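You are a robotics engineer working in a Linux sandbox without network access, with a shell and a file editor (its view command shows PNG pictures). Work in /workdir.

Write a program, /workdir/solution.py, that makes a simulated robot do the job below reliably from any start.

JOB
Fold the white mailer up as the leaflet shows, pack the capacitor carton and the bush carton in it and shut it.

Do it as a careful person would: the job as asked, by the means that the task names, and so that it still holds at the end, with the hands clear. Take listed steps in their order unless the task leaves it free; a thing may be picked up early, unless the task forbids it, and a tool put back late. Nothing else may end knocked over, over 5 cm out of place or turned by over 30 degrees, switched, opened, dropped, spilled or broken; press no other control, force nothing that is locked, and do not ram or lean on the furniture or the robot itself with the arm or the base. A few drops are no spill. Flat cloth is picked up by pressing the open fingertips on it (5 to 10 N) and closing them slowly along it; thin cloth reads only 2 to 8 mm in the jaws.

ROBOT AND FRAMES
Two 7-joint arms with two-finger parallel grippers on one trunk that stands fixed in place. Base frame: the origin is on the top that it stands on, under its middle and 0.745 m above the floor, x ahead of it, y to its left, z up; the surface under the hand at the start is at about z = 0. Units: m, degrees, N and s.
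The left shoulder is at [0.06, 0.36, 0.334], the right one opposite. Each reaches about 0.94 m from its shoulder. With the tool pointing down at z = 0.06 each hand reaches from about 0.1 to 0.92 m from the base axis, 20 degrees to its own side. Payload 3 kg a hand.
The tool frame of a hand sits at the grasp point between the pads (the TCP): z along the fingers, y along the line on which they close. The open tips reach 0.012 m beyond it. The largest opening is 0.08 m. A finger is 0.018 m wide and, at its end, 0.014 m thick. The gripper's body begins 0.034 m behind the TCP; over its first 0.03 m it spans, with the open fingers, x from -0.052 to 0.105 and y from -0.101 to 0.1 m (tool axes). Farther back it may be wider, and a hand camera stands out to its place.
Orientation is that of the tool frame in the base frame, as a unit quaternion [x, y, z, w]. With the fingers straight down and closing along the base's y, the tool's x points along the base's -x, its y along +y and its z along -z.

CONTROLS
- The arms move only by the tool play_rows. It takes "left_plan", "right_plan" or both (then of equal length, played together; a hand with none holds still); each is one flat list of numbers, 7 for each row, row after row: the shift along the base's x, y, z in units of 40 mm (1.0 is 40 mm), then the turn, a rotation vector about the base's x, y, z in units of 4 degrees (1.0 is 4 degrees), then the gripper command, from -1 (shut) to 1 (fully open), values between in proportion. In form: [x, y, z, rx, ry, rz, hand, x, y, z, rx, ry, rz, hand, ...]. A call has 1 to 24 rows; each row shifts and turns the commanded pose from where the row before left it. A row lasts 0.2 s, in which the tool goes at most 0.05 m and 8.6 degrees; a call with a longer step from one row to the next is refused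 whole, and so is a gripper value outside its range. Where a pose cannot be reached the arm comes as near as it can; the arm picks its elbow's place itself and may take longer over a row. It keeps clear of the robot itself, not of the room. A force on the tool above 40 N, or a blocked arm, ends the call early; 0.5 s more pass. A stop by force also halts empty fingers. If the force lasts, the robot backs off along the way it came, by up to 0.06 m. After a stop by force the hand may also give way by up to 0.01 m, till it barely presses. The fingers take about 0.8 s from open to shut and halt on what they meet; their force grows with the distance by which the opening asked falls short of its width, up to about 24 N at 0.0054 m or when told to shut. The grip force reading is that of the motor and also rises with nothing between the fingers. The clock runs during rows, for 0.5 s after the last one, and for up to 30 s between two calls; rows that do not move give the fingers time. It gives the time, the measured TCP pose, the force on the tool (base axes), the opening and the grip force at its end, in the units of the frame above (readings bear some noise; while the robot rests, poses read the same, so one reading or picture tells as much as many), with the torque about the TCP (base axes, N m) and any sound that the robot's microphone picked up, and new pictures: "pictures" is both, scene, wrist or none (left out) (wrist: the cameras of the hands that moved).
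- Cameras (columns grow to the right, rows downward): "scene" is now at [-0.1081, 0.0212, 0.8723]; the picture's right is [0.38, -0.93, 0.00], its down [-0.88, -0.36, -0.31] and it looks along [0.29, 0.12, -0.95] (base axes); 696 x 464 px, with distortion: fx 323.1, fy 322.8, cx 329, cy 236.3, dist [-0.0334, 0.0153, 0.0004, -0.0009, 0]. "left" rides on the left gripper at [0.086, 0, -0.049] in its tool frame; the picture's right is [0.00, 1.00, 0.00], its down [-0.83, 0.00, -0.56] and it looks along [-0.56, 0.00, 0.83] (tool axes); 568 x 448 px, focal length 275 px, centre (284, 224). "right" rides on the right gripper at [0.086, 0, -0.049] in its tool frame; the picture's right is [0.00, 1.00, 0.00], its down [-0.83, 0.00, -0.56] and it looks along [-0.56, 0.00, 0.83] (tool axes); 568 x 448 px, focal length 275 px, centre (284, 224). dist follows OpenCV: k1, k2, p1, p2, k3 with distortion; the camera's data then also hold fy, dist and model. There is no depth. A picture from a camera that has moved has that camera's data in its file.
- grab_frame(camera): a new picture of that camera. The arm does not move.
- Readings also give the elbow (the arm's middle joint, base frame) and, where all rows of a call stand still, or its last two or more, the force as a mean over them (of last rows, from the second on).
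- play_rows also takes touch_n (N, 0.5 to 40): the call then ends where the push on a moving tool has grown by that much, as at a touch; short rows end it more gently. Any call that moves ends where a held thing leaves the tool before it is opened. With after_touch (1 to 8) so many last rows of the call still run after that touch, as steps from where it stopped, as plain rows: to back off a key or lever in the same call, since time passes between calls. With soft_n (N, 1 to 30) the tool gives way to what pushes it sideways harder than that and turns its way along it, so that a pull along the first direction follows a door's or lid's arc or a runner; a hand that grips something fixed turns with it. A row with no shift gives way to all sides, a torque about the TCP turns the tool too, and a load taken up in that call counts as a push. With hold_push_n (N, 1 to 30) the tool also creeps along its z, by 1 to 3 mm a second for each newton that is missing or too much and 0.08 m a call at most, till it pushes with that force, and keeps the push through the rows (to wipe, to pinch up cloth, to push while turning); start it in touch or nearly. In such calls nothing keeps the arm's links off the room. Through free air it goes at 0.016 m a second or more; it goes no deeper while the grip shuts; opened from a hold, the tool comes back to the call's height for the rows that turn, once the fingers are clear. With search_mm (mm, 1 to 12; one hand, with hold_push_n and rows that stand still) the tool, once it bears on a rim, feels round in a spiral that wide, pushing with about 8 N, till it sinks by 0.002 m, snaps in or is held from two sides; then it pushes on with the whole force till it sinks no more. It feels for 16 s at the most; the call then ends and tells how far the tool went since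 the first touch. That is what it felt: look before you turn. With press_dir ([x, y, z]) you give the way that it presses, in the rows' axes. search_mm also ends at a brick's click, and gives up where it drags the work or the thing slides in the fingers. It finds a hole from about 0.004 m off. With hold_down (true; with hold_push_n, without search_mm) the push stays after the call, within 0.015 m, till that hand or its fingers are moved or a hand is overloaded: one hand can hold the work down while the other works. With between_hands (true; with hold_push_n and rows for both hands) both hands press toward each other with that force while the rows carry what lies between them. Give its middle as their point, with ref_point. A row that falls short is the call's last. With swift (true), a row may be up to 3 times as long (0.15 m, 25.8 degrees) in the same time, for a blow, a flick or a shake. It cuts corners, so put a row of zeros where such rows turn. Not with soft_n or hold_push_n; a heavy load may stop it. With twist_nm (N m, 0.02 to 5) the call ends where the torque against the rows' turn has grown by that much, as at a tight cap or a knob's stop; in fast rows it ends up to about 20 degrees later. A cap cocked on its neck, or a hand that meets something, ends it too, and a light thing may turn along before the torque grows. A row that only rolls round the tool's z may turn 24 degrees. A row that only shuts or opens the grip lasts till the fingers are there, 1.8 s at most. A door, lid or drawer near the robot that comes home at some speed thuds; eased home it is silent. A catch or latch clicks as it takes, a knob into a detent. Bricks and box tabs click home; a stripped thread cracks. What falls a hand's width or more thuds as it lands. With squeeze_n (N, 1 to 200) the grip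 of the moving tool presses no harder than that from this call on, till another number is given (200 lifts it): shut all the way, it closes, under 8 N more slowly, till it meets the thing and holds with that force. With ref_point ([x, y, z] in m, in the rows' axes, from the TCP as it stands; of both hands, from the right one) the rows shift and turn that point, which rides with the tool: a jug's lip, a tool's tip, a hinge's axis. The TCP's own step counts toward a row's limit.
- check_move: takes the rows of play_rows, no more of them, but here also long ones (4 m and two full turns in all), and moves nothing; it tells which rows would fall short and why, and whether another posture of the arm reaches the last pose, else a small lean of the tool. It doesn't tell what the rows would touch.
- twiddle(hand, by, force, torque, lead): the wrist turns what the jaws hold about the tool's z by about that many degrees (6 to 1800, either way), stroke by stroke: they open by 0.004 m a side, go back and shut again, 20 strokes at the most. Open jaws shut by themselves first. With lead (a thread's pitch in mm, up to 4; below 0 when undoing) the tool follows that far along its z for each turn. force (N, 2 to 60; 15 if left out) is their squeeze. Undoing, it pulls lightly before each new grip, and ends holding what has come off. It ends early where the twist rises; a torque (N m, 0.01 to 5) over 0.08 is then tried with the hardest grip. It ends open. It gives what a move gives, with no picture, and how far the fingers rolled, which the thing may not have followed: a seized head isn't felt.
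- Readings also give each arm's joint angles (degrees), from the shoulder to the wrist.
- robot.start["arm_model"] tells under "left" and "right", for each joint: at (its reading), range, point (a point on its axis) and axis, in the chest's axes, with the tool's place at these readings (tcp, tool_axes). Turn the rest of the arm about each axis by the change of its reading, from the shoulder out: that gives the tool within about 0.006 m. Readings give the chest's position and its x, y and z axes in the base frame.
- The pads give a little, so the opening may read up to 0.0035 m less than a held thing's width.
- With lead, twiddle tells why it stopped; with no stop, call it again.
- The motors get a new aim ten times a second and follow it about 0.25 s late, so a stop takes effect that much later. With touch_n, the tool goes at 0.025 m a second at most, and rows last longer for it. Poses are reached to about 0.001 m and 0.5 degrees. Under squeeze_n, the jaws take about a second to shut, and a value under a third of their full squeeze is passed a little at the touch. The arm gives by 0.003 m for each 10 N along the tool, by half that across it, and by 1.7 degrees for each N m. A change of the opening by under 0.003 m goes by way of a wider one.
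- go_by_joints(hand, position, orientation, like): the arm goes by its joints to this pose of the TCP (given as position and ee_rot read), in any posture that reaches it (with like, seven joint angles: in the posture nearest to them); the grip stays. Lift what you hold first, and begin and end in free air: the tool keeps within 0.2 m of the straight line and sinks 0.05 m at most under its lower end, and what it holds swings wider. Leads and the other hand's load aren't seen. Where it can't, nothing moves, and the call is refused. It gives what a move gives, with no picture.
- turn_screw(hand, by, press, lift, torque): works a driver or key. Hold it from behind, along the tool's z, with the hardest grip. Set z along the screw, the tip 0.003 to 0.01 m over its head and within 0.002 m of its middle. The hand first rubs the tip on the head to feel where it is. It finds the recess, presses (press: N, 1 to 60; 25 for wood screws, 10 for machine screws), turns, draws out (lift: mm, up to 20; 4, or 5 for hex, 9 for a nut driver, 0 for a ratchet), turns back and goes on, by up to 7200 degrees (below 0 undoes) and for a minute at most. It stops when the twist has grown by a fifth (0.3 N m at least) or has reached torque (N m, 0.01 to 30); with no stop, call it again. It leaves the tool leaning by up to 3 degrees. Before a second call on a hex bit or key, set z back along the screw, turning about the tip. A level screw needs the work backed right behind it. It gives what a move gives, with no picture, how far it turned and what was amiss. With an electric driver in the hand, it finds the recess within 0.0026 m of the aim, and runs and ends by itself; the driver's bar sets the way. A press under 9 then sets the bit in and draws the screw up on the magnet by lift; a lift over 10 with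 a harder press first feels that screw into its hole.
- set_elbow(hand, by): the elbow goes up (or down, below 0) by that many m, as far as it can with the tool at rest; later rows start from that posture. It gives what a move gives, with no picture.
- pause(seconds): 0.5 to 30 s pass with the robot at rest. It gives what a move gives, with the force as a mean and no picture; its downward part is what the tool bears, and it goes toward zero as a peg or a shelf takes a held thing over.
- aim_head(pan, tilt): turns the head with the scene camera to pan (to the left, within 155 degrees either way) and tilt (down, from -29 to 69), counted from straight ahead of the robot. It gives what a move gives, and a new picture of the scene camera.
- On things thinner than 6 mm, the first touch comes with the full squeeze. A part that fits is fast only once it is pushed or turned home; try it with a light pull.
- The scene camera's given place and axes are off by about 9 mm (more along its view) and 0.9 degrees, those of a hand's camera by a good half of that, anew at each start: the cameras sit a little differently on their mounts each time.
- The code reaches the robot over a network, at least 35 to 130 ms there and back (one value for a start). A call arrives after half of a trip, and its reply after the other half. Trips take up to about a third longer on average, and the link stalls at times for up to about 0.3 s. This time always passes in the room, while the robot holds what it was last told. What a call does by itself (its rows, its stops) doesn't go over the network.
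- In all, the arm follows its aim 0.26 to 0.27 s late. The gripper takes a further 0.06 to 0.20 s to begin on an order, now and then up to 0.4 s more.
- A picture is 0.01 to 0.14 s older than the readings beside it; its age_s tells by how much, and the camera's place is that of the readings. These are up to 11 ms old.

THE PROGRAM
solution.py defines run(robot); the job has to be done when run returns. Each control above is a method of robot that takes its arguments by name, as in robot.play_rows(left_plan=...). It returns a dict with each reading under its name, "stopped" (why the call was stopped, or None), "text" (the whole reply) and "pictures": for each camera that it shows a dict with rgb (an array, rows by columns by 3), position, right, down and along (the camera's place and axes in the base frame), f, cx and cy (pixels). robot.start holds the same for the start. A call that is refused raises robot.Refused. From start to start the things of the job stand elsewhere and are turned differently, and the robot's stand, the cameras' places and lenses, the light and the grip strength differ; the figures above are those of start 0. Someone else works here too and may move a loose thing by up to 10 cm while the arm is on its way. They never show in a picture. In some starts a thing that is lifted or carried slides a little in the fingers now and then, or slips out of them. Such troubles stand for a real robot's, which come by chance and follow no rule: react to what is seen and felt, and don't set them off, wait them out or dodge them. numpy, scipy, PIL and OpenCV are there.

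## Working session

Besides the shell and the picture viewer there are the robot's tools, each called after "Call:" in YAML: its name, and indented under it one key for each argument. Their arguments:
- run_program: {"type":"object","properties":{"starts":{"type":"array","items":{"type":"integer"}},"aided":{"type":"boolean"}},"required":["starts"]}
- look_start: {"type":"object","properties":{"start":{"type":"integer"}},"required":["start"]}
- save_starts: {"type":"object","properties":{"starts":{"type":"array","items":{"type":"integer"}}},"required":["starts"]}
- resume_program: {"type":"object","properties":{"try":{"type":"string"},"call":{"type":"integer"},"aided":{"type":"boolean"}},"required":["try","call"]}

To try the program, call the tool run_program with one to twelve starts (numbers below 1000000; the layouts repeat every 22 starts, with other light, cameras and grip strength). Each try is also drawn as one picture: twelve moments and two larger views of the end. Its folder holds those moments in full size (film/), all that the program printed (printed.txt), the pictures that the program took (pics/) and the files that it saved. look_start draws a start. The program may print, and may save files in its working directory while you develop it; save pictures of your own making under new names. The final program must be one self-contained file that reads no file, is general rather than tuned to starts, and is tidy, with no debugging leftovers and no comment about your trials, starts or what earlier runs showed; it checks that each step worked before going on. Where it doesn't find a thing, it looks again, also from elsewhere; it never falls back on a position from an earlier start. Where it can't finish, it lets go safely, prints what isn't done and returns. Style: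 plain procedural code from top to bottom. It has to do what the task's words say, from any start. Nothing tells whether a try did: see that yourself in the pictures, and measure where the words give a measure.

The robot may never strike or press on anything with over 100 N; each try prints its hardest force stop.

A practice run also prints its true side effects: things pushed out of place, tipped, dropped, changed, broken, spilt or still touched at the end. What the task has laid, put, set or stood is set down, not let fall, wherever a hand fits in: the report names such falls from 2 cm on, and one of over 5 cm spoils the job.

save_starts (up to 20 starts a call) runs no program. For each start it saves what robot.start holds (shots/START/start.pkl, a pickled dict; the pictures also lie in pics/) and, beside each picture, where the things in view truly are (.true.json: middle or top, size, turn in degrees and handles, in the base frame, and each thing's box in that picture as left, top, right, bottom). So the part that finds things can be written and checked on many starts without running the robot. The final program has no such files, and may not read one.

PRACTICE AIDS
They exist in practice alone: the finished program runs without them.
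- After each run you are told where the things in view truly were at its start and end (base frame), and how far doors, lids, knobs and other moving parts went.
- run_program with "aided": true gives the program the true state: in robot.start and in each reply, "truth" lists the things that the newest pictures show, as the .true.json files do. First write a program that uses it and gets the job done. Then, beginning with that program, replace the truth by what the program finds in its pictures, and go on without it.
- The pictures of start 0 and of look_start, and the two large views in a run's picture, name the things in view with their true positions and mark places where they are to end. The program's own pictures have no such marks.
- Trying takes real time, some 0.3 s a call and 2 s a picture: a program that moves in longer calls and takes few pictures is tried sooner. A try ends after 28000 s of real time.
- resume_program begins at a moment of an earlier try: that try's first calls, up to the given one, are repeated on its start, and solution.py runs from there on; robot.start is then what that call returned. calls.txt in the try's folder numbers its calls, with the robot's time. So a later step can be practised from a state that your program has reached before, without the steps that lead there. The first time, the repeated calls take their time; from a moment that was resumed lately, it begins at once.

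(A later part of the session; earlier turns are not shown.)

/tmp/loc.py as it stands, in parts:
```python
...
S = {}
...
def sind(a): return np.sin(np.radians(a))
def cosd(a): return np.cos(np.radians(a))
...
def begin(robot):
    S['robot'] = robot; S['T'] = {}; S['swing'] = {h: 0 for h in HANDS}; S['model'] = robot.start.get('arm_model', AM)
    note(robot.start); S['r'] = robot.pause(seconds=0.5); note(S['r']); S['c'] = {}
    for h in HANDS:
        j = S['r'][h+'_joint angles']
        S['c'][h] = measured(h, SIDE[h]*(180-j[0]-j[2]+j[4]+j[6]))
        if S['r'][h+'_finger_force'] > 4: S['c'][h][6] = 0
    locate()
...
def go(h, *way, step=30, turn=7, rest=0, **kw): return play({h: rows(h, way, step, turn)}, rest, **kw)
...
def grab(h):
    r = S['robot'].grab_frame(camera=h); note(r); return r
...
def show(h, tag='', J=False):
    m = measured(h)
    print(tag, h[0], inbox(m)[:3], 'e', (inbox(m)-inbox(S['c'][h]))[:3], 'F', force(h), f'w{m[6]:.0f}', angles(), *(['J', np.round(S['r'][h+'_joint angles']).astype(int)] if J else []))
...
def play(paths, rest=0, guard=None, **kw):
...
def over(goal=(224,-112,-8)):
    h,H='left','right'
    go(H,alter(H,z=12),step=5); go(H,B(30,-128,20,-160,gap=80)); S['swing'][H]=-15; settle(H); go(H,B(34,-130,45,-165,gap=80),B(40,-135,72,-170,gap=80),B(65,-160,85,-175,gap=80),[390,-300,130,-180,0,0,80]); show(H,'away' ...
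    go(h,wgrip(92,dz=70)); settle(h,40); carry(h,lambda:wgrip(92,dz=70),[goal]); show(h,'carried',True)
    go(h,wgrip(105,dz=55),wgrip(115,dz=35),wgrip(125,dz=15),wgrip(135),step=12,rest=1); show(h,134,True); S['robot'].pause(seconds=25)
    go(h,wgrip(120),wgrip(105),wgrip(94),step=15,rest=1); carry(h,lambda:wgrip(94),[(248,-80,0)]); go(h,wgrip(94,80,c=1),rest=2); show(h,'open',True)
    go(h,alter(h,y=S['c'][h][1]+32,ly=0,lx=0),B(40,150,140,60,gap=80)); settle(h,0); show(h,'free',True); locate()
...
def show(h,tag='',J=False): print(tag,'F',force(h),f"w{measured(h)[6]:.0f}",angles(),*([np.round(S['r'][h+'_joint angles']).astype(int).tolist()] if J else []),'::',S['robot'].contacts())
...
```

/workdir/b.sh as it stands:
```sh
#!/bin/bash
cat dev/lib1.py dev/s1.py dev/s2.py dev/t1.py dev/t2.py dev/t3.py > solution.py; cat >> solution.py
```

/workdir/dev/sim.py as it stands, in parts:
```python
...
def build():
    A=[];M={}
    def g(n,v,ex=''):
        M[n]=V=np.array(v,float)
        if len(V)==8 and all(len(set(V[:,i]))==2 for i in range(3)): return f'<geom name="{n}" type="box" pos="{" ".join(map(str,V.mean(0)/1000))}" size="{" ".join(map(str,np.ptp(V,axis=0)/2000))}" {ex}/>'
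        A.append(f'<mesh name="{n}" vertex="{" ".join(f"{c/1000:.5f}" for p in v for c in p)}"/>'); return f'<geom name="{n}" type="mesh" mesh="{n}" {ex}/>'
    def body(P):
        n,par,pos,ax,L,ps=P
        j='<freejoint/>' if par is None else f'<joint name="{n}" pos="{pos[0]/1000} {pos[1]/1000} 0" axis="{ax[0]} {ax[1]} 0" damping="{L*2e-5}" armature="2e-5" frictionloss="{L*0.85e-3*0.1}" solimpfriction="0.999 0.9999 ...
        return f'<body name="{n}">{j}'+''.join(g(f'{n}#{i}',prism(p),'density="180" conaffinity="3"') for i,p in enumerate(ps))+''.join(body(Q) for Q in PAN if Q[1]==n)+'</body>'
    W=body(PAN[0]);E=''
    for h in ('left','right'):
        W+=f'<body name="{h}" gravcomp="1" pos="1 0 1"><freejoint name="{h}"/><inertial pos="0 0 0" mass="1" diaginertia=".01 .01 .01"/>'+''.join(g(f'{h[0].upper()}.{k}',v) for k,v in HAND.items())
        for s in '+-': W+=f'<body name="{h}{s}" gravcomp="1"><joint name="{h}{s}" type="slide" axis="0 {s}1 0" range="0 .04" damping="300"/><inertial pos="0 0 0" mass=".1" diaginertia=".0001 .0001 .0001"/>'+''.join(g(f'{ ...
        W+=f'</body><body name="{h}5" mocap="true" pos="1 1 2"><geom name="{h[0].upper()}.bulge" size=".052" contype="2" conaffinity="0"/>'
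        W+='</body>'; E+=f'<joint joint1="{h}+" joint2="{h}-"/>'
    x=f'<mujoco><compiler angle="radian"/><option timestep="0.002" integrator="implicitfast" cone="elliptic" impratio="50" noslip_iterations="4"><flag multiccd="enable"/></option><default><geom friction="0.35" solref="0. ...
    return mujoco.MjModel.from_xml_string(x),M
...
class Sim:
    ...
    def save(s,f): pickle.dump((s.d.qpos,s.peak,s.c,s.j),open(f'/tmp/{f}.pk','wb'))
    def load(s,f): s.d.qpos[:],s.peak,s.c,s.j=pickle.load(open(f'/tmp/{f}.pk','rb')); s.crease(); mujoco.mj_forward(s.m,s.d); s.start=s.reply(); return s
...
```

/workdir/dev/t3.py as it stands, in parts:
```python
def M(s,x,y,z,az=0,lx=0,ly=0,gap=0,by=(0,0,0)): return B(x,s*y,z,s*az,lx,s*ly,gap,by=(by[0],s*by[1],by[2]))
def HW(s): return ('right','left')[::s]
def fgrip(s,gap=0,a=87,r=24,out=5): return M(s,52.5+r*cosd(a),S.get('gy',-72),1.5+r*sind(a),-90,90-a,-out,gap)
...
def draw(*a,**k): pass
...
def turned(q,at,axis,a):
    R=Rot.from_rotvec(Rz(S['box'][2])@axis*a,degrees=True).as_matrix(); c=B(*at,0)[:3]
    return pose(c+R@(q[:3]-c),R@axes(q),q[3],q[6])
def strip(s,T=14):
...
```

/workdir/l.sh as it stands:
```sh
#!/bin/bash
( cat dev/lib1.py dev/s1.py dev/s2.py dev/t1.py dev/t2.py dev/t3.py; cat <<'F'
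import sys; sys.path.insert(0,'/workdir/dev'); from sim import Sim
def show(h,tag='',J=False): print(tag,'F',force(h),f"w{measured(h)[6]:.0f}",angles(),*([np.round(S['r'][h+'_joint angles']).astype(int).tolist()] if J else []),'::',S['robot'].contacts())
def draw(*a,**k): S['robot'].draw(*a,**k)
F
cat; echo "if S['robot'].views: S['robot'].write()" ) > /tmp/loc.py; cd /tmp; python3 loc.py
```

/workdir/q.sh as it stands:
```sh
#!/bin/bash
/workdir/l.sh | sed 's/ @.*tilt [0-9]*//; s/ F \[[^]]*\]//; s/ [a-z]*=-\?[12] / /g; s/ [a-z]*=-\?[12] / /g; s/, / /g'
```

```bash
cd /workdir
sed -i 's|<geom name="table" type="plane" size="2 2 .1"/>|<geom name="table" type="plane" size="2 2 .1"/><geom name="post" type="cylinder" size=".022 .2" pos="0 0 .25"/>|' dev/sim.py
cat >> dev/t3.py <<'E'
def roll(s,g=36):
    H,h=HW(s)
    P=lambda y,z,gap=g,ly=0:M(s,np.interp(y,[80,170],[-8,30]),y,z,0,0,ly,gap,by=(0,gap/2+14,0))
    A=lambda a,off=0:P(88+122*cosd(a)+off,122*sind(a)-9)
    go(h,P(180,92),P(202,80),A(32,12),*[A(a) for a in range(40,91,10)],step=15); show(h,90)
    go(h,P(75,105),P(60,92),P(48,76),P(42,60),P(41,40),P(41,26),step=8,rest=1); show(h,'d',True)
def prop(s,goal=(172,-12,14),pitch=22,F=85):
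    H,h=HW(s); b0=S['box'].copy()
    T=lambda q,k:turned(q,(-52.5,0,0),[0,-1,0],pitch*k)
    S['W']=W=lambda k,g=36,z=26:T(M(s,-8-6*k,np.interp(g,[0,36],[84.5,73]),z,-6*k,12*k,4*k,g),k)
    S['G']=G=lambda k,F=F:T(fgrip(s,a=87+(F-87)*k),k); way={H:[],h:[]}
    for k in np.linspace(0,1,16): S['box']=b0+(goal-b0)*k; way[H].append(G(k*k)); way[h].append(W(k*k))
    play(way,1); show(H,'prop',True); show(h,'prop',True)
def pinch(s):
    H,h=HW(s); go(h,*[S['W'](1,g) for g in (26,21,16,11,0)],rest=3); show(h,'pinch')
E
./q.sh <<'E' | tail -n +8 | sed 's/::  *//; s/ |-//' | cut -c1-190
begin(Sim().load('ears')); S['box']=np.array([248,-76,0.]); strip(1); roll(1);  S['robot'].save('roll'); prop(1); pinch(1); draw('p')
E
```

```text
d w36 F=87 B=72 |+ fe=90 be=89 o=88 t=76 i=71 [60 17 2 153 -4 9 -113] !gap19L.bodyR.block
prop w3 F=86 B=84 lid=3 |+ fe=89 be=89 o=86 t=74 i=71 [117 11 -43 174 17 -16 -47] post/tuckflap:1.1 !Rleaf:5 !gap19L.bodyR.block !Rj4:174 !R-SHORT:6
prop w36 F=86 B=84 lid=3 |+ fe=89 be=89 o=86 t=74 i=71 [135 14 -53 170 -13 -1 -76] 
pinch w10 F=86 B=84 |+ fe=90 be=90 o=89 t=75 i=105 post/tuckflap:0.6 !gap20L.bodyR.block
```

```bash
cd /workdir; cat >> dev/t3.py <<'E'
def pinch(s,z=18):
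    H,h=HW(s); W=S['W']; go(h,*[W(1,g,24) for g in (26,21,16)],rest=2); show(h,'near'); go(h,W(1,16,z),step=2,rest=1); show(h,'down'); go(h,W(1,11,z),rest=3); show(h,'11'); go(h,W(1,0,z),rest=3); show(h,'pinch')
E
./q.sh <<'E' | sed 's/::  *//; s/ |-//' | cut -c1-190
begin(Sim().load('roll')); S['box']=np.array([248,-76,0.]); prop(1,(170,5,20),22,83); pinch(1); draw('p')
E
grep -n "" runs/080_start0/calls.txt | tail -16 | cut -d: -f2 | tr '\n' ';'
```

```text
prop w3 F=84 B=85 lid=3 |+ fe=89 be=89 o=86 t=73 i=72 [116 12 -53 171 -13 -13 -33] post/tuckflap:1.0 !gap19L.bodyR.block !Rleaf:5
prop w36 F=84 B=85 lid=3 |+ fe=89 be=89 o=86 t=73 i=72 [142 13 -56 172 -8 -1 -72] 
near w17 F=84 B=85 lid=3 |+ fe=90 be=90 o=89 t=74 i=97 post/tuckflap:0.2 !Lj4:173 !gap24L.bodyR.block
down w17 F=86 B=85 |+ fe=90 be=90 o=89 t=81 i=91 L.block/lid:0.5 L.body/+walltop:3.9 post/tuckflap:0.4 !Lj4:173 !gap26L.bodyR.block
11 w12 F=86 B=84 |+ fe=90 be=90 o=89 t=84 i=95 L.block/lid:1.1 L.body/+walltop:3.5 post/tuckflap:0.4 !Lj4:173 !gap26L.bodyR.block
pinch w10 F=86 B=84 |+ fe=90 be=90 o=89 t=85 i=96 L.block/lid:1.2 L.body/+walltop:1.9 post/tuckflap:0.4 !Lj4:174 !gap26L.bodyR.block
113 254.7 s play_rows;114 257.8 s play_rows;115 259.6 s play_rows;116 262.0 s play_rows;117 266.4 s play_rows;118 268.2 s play_rows;119 270.1 s play_rows;120 271.7 s play_rows;121 273.2 s play_rows;122 276.2 s play_rows;123 276.3 s grab_frame;124 276.4 s grab_frame;125 279.1 s play_rows;126 280.4 s play_rows;127 280.5 s grab_frame;128 280.5 s grab_frame;
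```

```bash
cd /workdir; sed -i 's/T(M(s,-8-6\*k,/T(M(s,-8,/' dev/t3.py; ./b.sh <<'E'
def main():
    S['box']=np.array([247,-77,0.]); S['c']['left'][6]=36; prop(1,(168,5,20),22,83); grab('scene'); pinch(1); W=S['W']; h='left'; grab('left'); grab('right')
    go(h,W(1,0,15),step=1.5,rest=2); show(h,15); go(h,W(1,36,26),rest=3); show(h,'open'); go(h,W(1,36,75)); show(h,'end'); grab('left')
E
```

```text
(no output)
```

Call:
resume_program:
  try: "080_start0"
  call: 120
  aided: true

```text
start 0: the program ran to its end; ended at 289 s after 13 calls; force stops 0; side effects: spares mailer front is still touched; spares mailer flap is still touched; spares mailer right inner is still touched; picture: runs/082_start0/film.png
truly, at the start (base frame, m): white mailer middle [0.19, -0.055, 0.002], turned 111.0 degrees; capacitor carton middle [0.035, 0.228, 0.009], turned -47.0 degrees; white mailer inside top [0.187, -0.057, 0.003], turned 111.0 degrees; bush carton middle [0.17, 0.215, 0.009], turned -129.0 degrees; mailer leaflet middle [0.495, -0.199, 0.133], turned -80.0 degrees; yellow t-shirt middle [0.311, 0.308, 0.032], its own corners (two of the hem, then the upper outer ends) [[0.29, 0.365, 0.001], [0.337, 0.315, 0.001], [0.301, 0.202, 0.004], [0.275, 0.28, 0.001]], the middle of its top edge [0.278, 0.293, 0.059], 18% lying open; switch base leaflet middle [0.579, 0.662, 0.468], turned -90.0 degrees; green shorts middle [0.601, 0.264, 0.031], its own corners (two of the hem, then the upper outer ends) [[0.638, 0.233, 0.001], [0.675, 0.33, 0.002], [0.484, 0.33, 0.002], [0.559, 0.211, 0.002]], the middle of its top edge [0.5, 0.178, 0.001], 22% lying open; white mailer left front ear middle [0.304, -0.127, 0.002], turned to -0.0 degrees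 (shut 90.0, open 0.0); white mailer front wall middle [0.267, -0.026, 0.002], turned to 0.0 degrees (shut 90.0, open 0.0); white mailer right front ear middle [0.227, 0.075, 0.002], turned to -0.0 degrees (shut 90.0, open 0.0); white mailer left outer wall middle [0.233, -0.165, 0.002], turned to -0.0 degrees (shut 90.0, open 0.0); white mailer left wall top middle [0.245, -0.196, 0.002], turned to 0.0 degrees (shut 90.0, open 0.0); white mailer left inner wall middle [0.256, -0.226, 0.002], turned to 0.0 degrees (shut 90.0, open 0.0)
truly, at the end (base frame, m): white mailer middle [0.164, 0.002, 0.02], turned 110.0 degrees; capacitor carton middle [0.035, 0.228, 0.009], turned -47.0 degrees; white mailer inside top [0.16, 0.0, 0.02], turned 110.0 degrees; bush carton middle [0.17, 0.215, 0.009], turned -129.0 degrees; white mailer right inner wall middle [0.109, 0.084, 0.082], turned to 68.3 degrees (shut 90.0, open 0.0); white mailer left front ear middle [0.24, -0.085, 0.067], turned to 0.5 degrees (shut 90.0, open 0.0); white mailer right wall top middle [0.105, 0.111, 0.068], turned to 33.1 degrees (shut 90.0, open 0.0); white mailer right back ear middle [0.09, 0.07, 0.037], turned to 77.2 degrees (shut 90.0, open 0.0); white mailer right front ear middle [0.153, 0.091, 0.06], turned to 82.8 degrees (shut 90.0, open 0.0); white mailer right outer wall middle [0.12, 0.098, 0.043], turned to 54.7 degrees (shut 90.0, open 0.0); white mailer front wall middle [0.203, 0.016, 0.067], turned to 84.4 degrees (shut 90.0, open 0.0); white mailer right lid wing middle [0.029, 0.057, 0.095], turned to -0.6 degrees (shut 90.0, open 0.0); white mailer left outer wall middle [0.205, -0.109, 0.021], turned to 0.5 degrees (shut 90.0, open 0.0); white mailer lid middle [0.063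, -0.035, 0.095], turned to 5.7 degrees (shut 90.0, open 0.0); white mailer left wall top middle [0.216, -0.14, 0.022], turned to 1.2 degrees (shut 90.0, open 0.0); white mailer back wall middle [0.102, -0.021, 0.026], turned to 76.1 degrees (shut 90.0, open 0.0)
truly, parts that move: white mailer left front ear turns from 90 (shut) to 0 (open) degrees: -0 at the start, -0 to 0.7 on the way, 0.5 at the end; white mailer front wall turns from 90 (shut) to 0 (open) degrees: 0 at the start, 0 to 88.7 on the way, 84.4 at the end; white mailer right front ear turns from 90 (shut) to 0 (open) degrees: -0 at the start, -0 to 139.8 on the way, 82.8 at the end; white mailer left outer wall turns from 90 (shut) to 0 (open) degrees: -0 at the start, -0 to 2.5 on the way, 0.5 at the end; white mailer left wall top turns from 90 (shut) to 0 (open) degrees: 0 at the start, -0.4 to 2.1 on the way, 1.2 at the end; white mailer left inner wall turns from 90 (shut) to 0 (open) degrees: 0 at the start, 0 to 1.7 on the way, 1.3 at the end; white mailer right lid wing turns from 90 (shut) to 0 (open) degrees: -0.6 at the start, -0.6 to -0.6 on the way, -0.6 at the end; white mailer right wall top turns from 90 (shut) to 0 (open) degrees: 0 at the start, 0 to 64.4 on the way, 33.1 at the end
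prop r [ 38.5 -71.6  63. ] e [ 0.4  0.4 -0.9] F [ 1.6 -0.  -2.3] w3 F=86 B=65 |+ fe=89 be=88 o=88 t=53 i=93 |- o=1 t=1 @[165.   2.  21.] 20 tilt 19 J [120  14 -57 170 -18 -13 -27]
prop l [-20.4  72.3  39.2] e [ 0.6 -0.7 -1.6] F [-1.  -1.2  1.3] w36 F=86 B=65 |+ fe=89 be=88 o=88 t=53 i=93 |- o=1 t=1 @[165.   2.  21.] 20 tilt 19 J [143  13 -53 172   8   0 -84]
near l [-18.9  77.8  38.4] e [ 1.4 -1.6 -0.5] F [ 1.1 -2.6  1.2] w25 F=86 B=65 |+ fe=89 be=89 o=89 t=49 i=109 |- o=1 t=1 i=1 @[165.   3.  21.] 19 tilt 19
down l [-17.   78.3  34.4] e [ 1. -1.  1.] F [ 0.   0.4 10.7] w20 F=88 B=65 |+ fe=89 be=89 o=90 t=48 i=115 |- o=1 t=1 i=1 @[165.   1.  20.] 18 tilt 17
11 l [-17.   78.6  34.3] e [ 0.9 -2.4  0.9] F [ 2.  -2.8 10.4] w20 F=88 B=65 |+ fe=89 be=89 o=90 t=49 i=115 |- o=1 t=1 i=1 @[165.   1.  20.] 18 tilt 17
pinch l [-16.7  80.5  34.4] e [ 1.3 -4.   1.1] F [ 1.3 -7.7  7.5] w20 F=88 B=65 |+ fe=90 be=89 o=90 t=50 i=115 |- o=1 t=1 i=1 @[165.   3.  20.] 18 tilt 17
15 l [-16.5  81.1  33.5] e [ 0.4 -3.4  2.9] F [ 1.6 -7.6 16.1] w19 F=88 B=66 |+ fe=90 be=89 o=90 t=50 i=115 |- o=1 t=1 @[165.   3.  20.] 18 tilt 17
open l [-19.2  73.8  40.6] e [ 1.8  0.8 -0.2] F [-0.1 -0.7  0.5] w36 F=89 B=68 |+ fe=89 be=89 o=89 t=43 i=102 |- o=1 t=1 @[166.   1.  21.] 18 tilt 17
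end l [-37.7  71.7  86.6] e [ 1.7 -1.3  0.4] F [ 0.  -0.5 -0.1] w37 F=84 B=76 lid=6 |+ fe=83 be=77 o=55 t=33 i=68 |- t=1 @[164.   2.  20.] 20 tilt 21
```

```bash
cd /workdir && ls && cat b.sh q.sh && wc -l dev/*.py && cat dev/lib1.py
```

```text
b.sh
dev
k.sh
l.sh
pics
q.sh
runs
shots
solution.py
start0
#!/bin/bash
cat dev/lib1.py dev/s1.py dev/s2.py dev/t1.py dev/t2.py dev/t3.py > solution.py; cat >> solution.py
#!/bin/bash
/workdir/l.sh | sed 's/ @.*tilt [0-9]*//; s/ F \[[^]]*\]//; s/ [a-z]*=-\?[12] / /g; s/ [a-z]*=-\?[12] / /g; s/, / /g'
   29 dev/kin.py
   28 dev/layouts.py
   87 dev/lib0.py
  197 dev/lib1.py
   11 dev/mont.py
   17 dev/post.py
   10 dev/s1.py
   51 dev/s2.py
   29 dev/s3.py
  141 dev/sim.py
   38 dev/t1.py
   19 dev/t2.py
   62 dev/t3.py
   27 dev/vis.py
  746 total
import numpy as np, json, pickle, time
from scipy.spatial.transform import Rotation as Rot
np.set_printoptions(precision=1, suppress=True, linewidth=220)
S = {}
AM = {'left': {'at': [2.14, -30.61, -0.38, 147.1, -0.21, 63.51, 1.91], 'range': [[-164.0, 164.0], [-99.0, 99.0], [-164.0, 164.0], [6.0, 174.0], [-164.0, 164.0], [-33.0, 179.0], [-209.0, 119.0]], 'point': [[0.06, 0.36, 0.0], [0.06, 0.36, 0.0], [-0.1008, 0.366, 0.272], [-0.0298, 0.3639, 0.314], [0.3505, 0.3515, 0.2165], [0.3505, 0.3515, 0.2165], [0.4384, 0.3486, 0.1095]], 'axis': [[0.0, 0.0, -1.0], [0.0373, 0.9993, 0.0], [0.5088, -0.019, -0.8607], [0.0316, 0.9995, -0.0033], [-0.8945, 0.0298, 0.4462], [0.0333, 0.9994, 0.0], [0.0001, 0.0, 1.0]], 'slides': [False, False, False, False, False, False, False], 'tcp': [0.4384, 0.3486, 0.0095], 'tool_axes': [[-1.0, 0.0001, 0.0001], [0.0001, 1.0, 0.0], [-0.0001, 0.0, -1.0]]}, 'right': {'at': [34.18, 1.69, 4.97, 120.91, -0.18, 57.41, 39.24], 'range': [[-164.0, 164.0], [-99.0, 99.0], [-164.0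, 164.0], [6.0, 174.0], [-164.0, 164.0], [-33.0, 179.0], [-209.0, 119.0]], 'point': [[0.06, -0.36, 0.0], [0.06, -0.36, 0.0], [0.0677, -0.3548, 0.3159], [0.1316, -0.3027, 0.3135], [0.4168, -0.0701, 0.1762], [0.4168, -0.0701, 0.1762], [0.4849, -0.0144, 0.0692]], 'axis': [[0.0, 0.0, 1.0], [-0.5618, 0.8273, 0.0], [0.0243, 0.0165, 0.9996], [-0.6314, 0.7755, 0.0025], [0.6525, 0.533, -0.5386], [-0.6326, 0.7745, 0.0], [0.0001, 0.0, -1.0]], 'slides': [False, False, False, False, False, False, False], 'tcp': [0.4849, -0.0144, -0.0308], 'tool_axes': [[-1.0, -0.0001, -0.0001], [-0.0001, 1.0, 0.0], [0.0001, 0.0, -1.0]]}}
HANDS = ('left', 'right')
SIDE = {'left': 1, 'right': -1}
TIP = 12.3
class Stop(Exception): pass
def run(robot):
    begin(robot)
    try: main()
    except Stop: pass
def sind(a): return np.sin(np.radians(a))
def cosd(a): return np.cos(np.radians(a))
def wrap(a): return (a+180) % 360-180
def Rz(a): return Rot.from_euler('z', a, degrees=True).as_matrix()
def axes(q): return Rot.from_rotvec([-q[5], q[4], 0], degrees=True).as_matrix()@Rz(q[3])@np.diag([1., -1, -1])
def tcp(q): return (np.asarray(q[:3])-axes(q)[:, 2]*TIP)/1000
def measured(h, near=None):
    r = S['r']; R = Rot.from_quat(r[h+'_ee_rot']).as_matrix(); up = -R[:, 2]
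    lean = up[:2]/max(np.hypot(*up[:2]), 1e-9)*np.degrees(np.arctan2(np.hypot(*up[:2]), up[2]))
    x = Rot.from_rotvec([lean[1], -lean[0], 0], degrees=True).apply(R[:, 0])
    near = S['c'][h][3] if near is None else near
    return np.r_[np.array(r[h+'_position'])*1000+R[:, 2]*TIP, near+wrap(np.degrees(np.arctan2(x[1], x[0]))-near), lean, r[h+'_width']*1000]
def begin(robot):
    S['robot'] = robot; S['T'] = {}; S['swing'] = {h: 0 for h in HANDS}; S['model'] = robot.start.get('arm_model', AM)
    note(robot.start); S['r'] = robot.pause(seconds=0.5); note(S['r']); S['c'] = {}
    for h in HANDS:
        j = S['r'][h+'_joint angles']
        S['c'][h] = measured(h, SIDE[h]*(180-j[0]-j[2]+j[4]+j[6]))
        if S['r'][h+'_finger_force'] > 4: S['c'][h][6] = 0
    locate()
def note(r):
    S['seen'] = set()
    for t in r.get('truth', []):
        n = t['name'].replace('white mailer ', ''); o = S['T'].get(n, t); S['T'][n] = t; S['seen'].add(n)
        if 'now' not in t and 'centre' in t and n != 'white mailer' and np.linalg.norm(np.subtract(o['centre'], t['centre'])) > .003: print('   MOVED', n, o['centre'], t['centre'])
def locate():
    t = S['T']['white mailer']; S['box'] = np.array([t['centre'][0]*1000, t['centre'][1]*1000, wrap(t['yaw']-90)]); return S['box']
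NAMES = [('F', 'front wall'), ('B', 'back wall'), ('lid', 'lid'), ('tuck', 'tuck flap'), ('|+ fe', 'right front ear'), ('be', 'right back ear'), ('o', 'right outer wall'), ('t', 'right wall top'), ('i', 'right inner wall'), ('w', 'right lid wing'),
         ('|- fe', 'left front ear'), ('be', 'left back ear'), ('o', 'left outer wall'), ('t', 'left wall top'), ('i', 'left inner wall'), ('w', 'left lid wing')]
def angles():
    T = S['T']; m = T['white mailer']; out = []
    for a, n in NAMES:
        if n in S['seen'] and abs(T[n]['now']) > 0.6: out.append(f"{a}={T[n]['now']:.0f}")
        elif a[0] == '|': out.append(a[:2])
    return ' '.join(out)+f" @{np.array(m['centre'])*1000} {wrap(m['yaw']-90):.0f} tilt {m.get('tilt')}"+('' if 'white mailer' in S['seen'] else '?')
def B(x, y, z, az, lx=0, ly=0, gap=0, by=(0, 0, 0)):
    """hand pose in the base frame that puts the tool point `by` (from the fingertip centre, tool axes) at a box point"""
    bx, by_, yaw = S['box']; R = Rz(yaw)
    q = np.r_[R@[x, y, z]+[bx, by_, 0], az+yaw, (R@[lx, ly, 0])[:2], gap]
    q[:3] -= axes(q)@by
    return q
def inbox(q):
    bx, by, yaw = S['box']; R = Rz(-yaw)
    return np.r_[R@(q[:3]-[bx, by, 0]), q[3]-yaw, (R@[q[4], q[5], 0])[:2], q[6]]
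def rows(h, way, step=30, turn=7):
    q = S['c'][h]; out = []
    for w in way:
        w = np.asarray(w, float)
        ang = np.hypot(w[3]-q[3], np.hypot(*(w-q)[4:6]))
        n = int(max(1, np.ceil(np.linalg.norm(tcp(w)-tcp(q))*1000/step-1e-6), np.ceil(ang/turn)))
        out += [q+(w-q)*k/n for k in range(1, n+1)]; q = w
    return out
def play0(paths, rest=0, **kw):
    n = max(len(v) for v in paths.values())+rest
    paths = {h: list(v)+[v[-1]]*(n-len(v)) for h, v in paths.items()}
    size = int(np.ceil(n/np.ceil(n/24)))
    for i in range(0, n, size):
        plans = {}
        for h, v in paths.items():
            flat = []
            for q in v[i:i+size]:
                q0 = S['c'][h]
                flat += [*((tcp(q)-tcp(q0))/0.04), *(Rot.from_matrix(axes(q)@axes(q0).T).as_rotvec(degrees=True)/4), np.clip(q[6]/40-1, -1, 1)]
                S['c'][h] = np.array(q)
            plans[h+'_plan'] = [float(x) for x in flat]
        S['r'] = S['robot'].play_rows(**plans, **kw); note(S['r'])
        open('texts.txt','a').write(S['r']['text']+'\n====\n')
        odd = [l for l in S['r']['text'].split('\n') if any(w in l for w in ('short', 'sound', 'leant', 'click', 'heard', 'stopped'))]
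        odd = [l[:200] for l in odd if 'as much as was asked' not in l]
        if odd: print('   !!', odd)
        if S['r']['stopped'] or 'out of reach' in S['r']['text']:
            if 'out of reach' in S['r']['text'] or 'blocked' in S['r']['text']:
                for h in paths: show(h, f"ABORT at {measured(h)}", True)
                raise Stop
            for h in paths: S['c'][h][:6] = measured(h)[:6]
            return False
    for h in paths:
        e = measured(h)[:3]-S['c'][h][:3]
        if np.linalg.norm(e) > 5+np.linalg.norm(force(h))/1.5: print('   resync', h, e); S['c'][h][:3] += e
    return True
def go(h, *way, step=30, turn=7, rest=0, **kw): return play({h: rows(h, way, step, turn)}, rest, **kw)
def up(q, z):
    q = np.array(q); q[2] = z; return q
def alter(h, **kw):
    q = S['c'][h].copy()
    for k, v in kw.items(): q[['x', 'y', 'z', 'az', 'lx', 'ly', 'gap'].index(k)] = v
    return q
def joints(h, q, like=None):
    kw = {} if like is None else {'like': [float(v) for v in like]}
    S['r'] = S['robot'].go_by_joints(hand=h, position=[float(v) for v in tcp(q)], orientation=[float(v) for v in Rot.from_matrix(axes(q)).as_quat()], **kw); note(S['r'])
    S['c'][h][:6] = q[:6]
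    if S['r']['stopped']: print('   !!', S['r']['stopped']); S['c'][h][:6] = measured(h)[:6]; show(h, 'ABORT', True); raise Stop
def grab(h):
    r = S['robot'].grab_frame(camera=h); note(r); return r
def force(h): return Rz(-S['box'][2])@np.array(S['r'].get(h+'_mean force', S['r'][h+'_ft_force']))
def show(h, tag='', J=False):
    m = measured(h)
    print(tag, h[0], inbox(m)[:3], 'e', (inbox(m)-inbox(S['c'][h]))[:3], 'F', force(h), f'w{m[6]:.0f}', angles(), *(['J', np.round(S['r'][h+'_joint angles']).astype(int)] if J else []))
def chain(h, j):
    m = S['model'][h]; A = np.array(m['axis']); P = np.array(m['point']); R = np.eye(3); t = np.array(S['r']['chest position'], float)
    for i, Q in enumerate(Rot.from_rotvec(A*np.subtract(j, m['at'])[:, None], degrees=True).as_matrix()):
        p = P[i].copy(); P[i] = R@p+t; A[i] = R@A[i]; R = R@Q; t = P[i]-R@p
    return R@m['tcp']+t, R@np.array(m['tool_axes']).T, P, A
def forward(h, j): return chain(h, j)[:2]
def jacobian(p, P, A): return np.vstack([np.cross(A, p-P).T, .3*A.T])
def solve(h, q, j):
    j = np.array(j, float)
    for k in range(30):
        p, R, P, A = chain(h, j); e = np.r_[tcp(q)-p, .3*Rot.from_matrix(axes(q)@R.T).as_rotvec()]
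        if np.linalg.norm(e) < 2e-4: break
        d = np.degrees(np.linalg.lstsq(jacobian(p, P, A), e, rcond=1e-3)[0]); j += d*min(1, 12/np.abs(d).max())
    return j
def strain(h, j): return np.array([j[4]-S['swing'][h], .5*j[2], 2*max(abs(j[2])-60, 0), 12*max(j[3]-172, 0), 4*max(-29-j[5], 0)])
def eased(h, q, j, steps=4):
    j = np.array(j, float)
    for k in range(steps):
        p, R, P, A = chain(h, j); e = np.degrees(np.r_[tcp(q)-p, .3*Rot.from_matrix(axes(q)@R.T).as_rotvec()]); s = strain(h, j)
        G = np.array([strain(h, j+u)-s for u in np.eye(7)]).T
        d = np.linalg.lstsq(np.vstack([1000*jacobian(p, P, A), G, .5*np.eye(7)]), np.r_[1000*e, -s, np.zeros(7)], rcond=None)[0]; j += d*min(1, 12/np.abs(d).max())
    return solve(h, q, j)
def hop(h, q, to):
    j = np.array(S['r'][h+'_joint angles']); q0 = S['c'][h].copy(); n = int(np.abs(to-j).max()/30)+1
    try:
        for t in np.arange(1, n+1)/n: joints(h, q0+(q-q0)*t, solve(h, q0+(q-q0)*t, j+(to-j)*t))
    except S['robot'].Refused as e: print('   hop refused', str(e)[:100]); play0({h: rows(h, [q])})
def canon(h, q):
    s = SIDE[h]; swing = S['swing'][h]; j1 = -s*np.degrees(np.arctan2(q[1]-360*s, q[0]-60)); E = np.eye(7)
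    j = np.array([j1, 10, 0, 140, swing, 30, s*q[3]-180+j1-swing])
    for k in range(40):
        p, R, P, A = chain(h, j); A[:3] = np.eye(3); P[:3] = P[1]
        e = np.degrees(np.r_[tcp(q)-p, .3*Rot.from_matrix(axes(q)@R.T).as_rotvec()])
        w = np.array([1, 2.5, 12*(j[3] > 172), 6*(j[5] < -29)])
        G = np.array([E[4], A[3, 1]*E[0]-A[3, 0]*E[1], E[3], E[5]])*w[:, None]
        miss = np.array([swing-j[4], -np.degrees(A[3, 2]), 172-j[3], -29-j[5]])*w
        d = np.linalg.lstsq(np.vstack([3000*jacobian(p, P, A), G, .7*E]), np.r_[3000*e, miss, np.zeros(7)], rcond=None)[0]; d *= min(1, 12/np.abs(d).max())
        a, b, c = (Rot.from_rotvec(d[:3], degrees=True)*Rot.from_euler('ZYZ', j[:3]*[-s, 1, -s], degrees=True)).as_euler('ZYZ', degrees=True)*[-s, 1, -s]
        j = np.r_[(a, b, c) if abs(c) < 90 else (wrap(a+180), -b, wrap(c+180)), j[3:]+d[3:]]
        if np.abs(d).max() < .1: break
    return j
def settle(h, swing=None):
    if swing is not None: S['swing'][h] = swing
    q = S['c'][h].copy(); hop(h, q, canon(h, q))
def glide(h, *way, swing=None):
    if swing is not None: S['swing'][h] = swing
    for q in way:
        q = np.array(q, float)
        if abs(q[6]-S['c'][h][6]) > 1: go(h, alter(h, gap=q[6]))
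        hop(h, q, canon(h, q))
def play(paths, rest=0, guard=None, **kw):
    guard = S.get('guard', False) if guard is None else guard
    n = max(len(v) for v in paths.values()); paths = {h: list(v)+[v[-1]]*(n-len(v)) for h, v in paths.items()}
    free = {h: S['r'][h+'_joint angles'] for h in paths}; best = dict(free)
    for i in range(n if guard else 0):
        free = {h: solve(h, v[i], free[h]) for h, v in paths.items()}; best = {h: eased(h, v[i], best[h]) for h, v in paths.items()}
        bad = [h for h in paths if np.linalg.norm(strain(h, free[h])) > max(35, 18+np.linalg.norm(strain(h, best[h])))]
        if bad:
            if i and not play0({h: v[:i] for h, v in paths.items()}, **kw): return False
            for h in bad:
                if len(paths) == 1: hop(h, paths[h][i], best[h])
                else: settle(h)
            if i == 0 and len(paths) > 1: return play0({h: v[:1] for h, v in paths.items()}, **kw) and (n == 1 or play({h: v[1:] for h, v in paths.items()}, rest, **kw))
            return play({h: v[min(i+(len(paths) == 1), n-1):] for h, v in paths.items()}, rest, i < n-1, **kw)
    return play0(paths, rest, **kw)
def posture(h, j, az):
    p, R = forward(h, j)
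    S['r'] = S['robot'].go_by_joints(hand=h, position=[float(v) for v in p], orientation=[float(v) for v in Rot.from_matrix(R).as_quat()], like=[float(v) for v in j]); note(S['r'])
    if S['r']['stopped']: print('   !!', S['r']['stopped'])
    S['c'][h][:6] = measured(h, az)[:6]
def fly(h, q, swing=None):
    if swing is not None: S['swing'][h] = swing
    q = np.array(q, float); joints(h, q, canon(h, q))
def can(h, *way):
    q0 = S['c'][h]; flat = []
    for q in way:
        q = np.array(q, float)
        flat += [*((tcp(q)-tcp(q0))/0.04), *(Rot.from_matrix(axes(q)@axes(q0).T).as_rotvec(degrees=True)/4), np.clip(q[6]/40-1, -1, 1)]; q0 = q
    t = S['robot'].check_move(**{h+'_plan': [float(v) for v in flat]})['text']; S['why'] = t
    return 'short by' not in t
def limit(f, good, bad, n=6):
    for k in range(n):
        m = (good+bad)/2
        if f(m): good = m
        else: bad = m
    return round(good)
```

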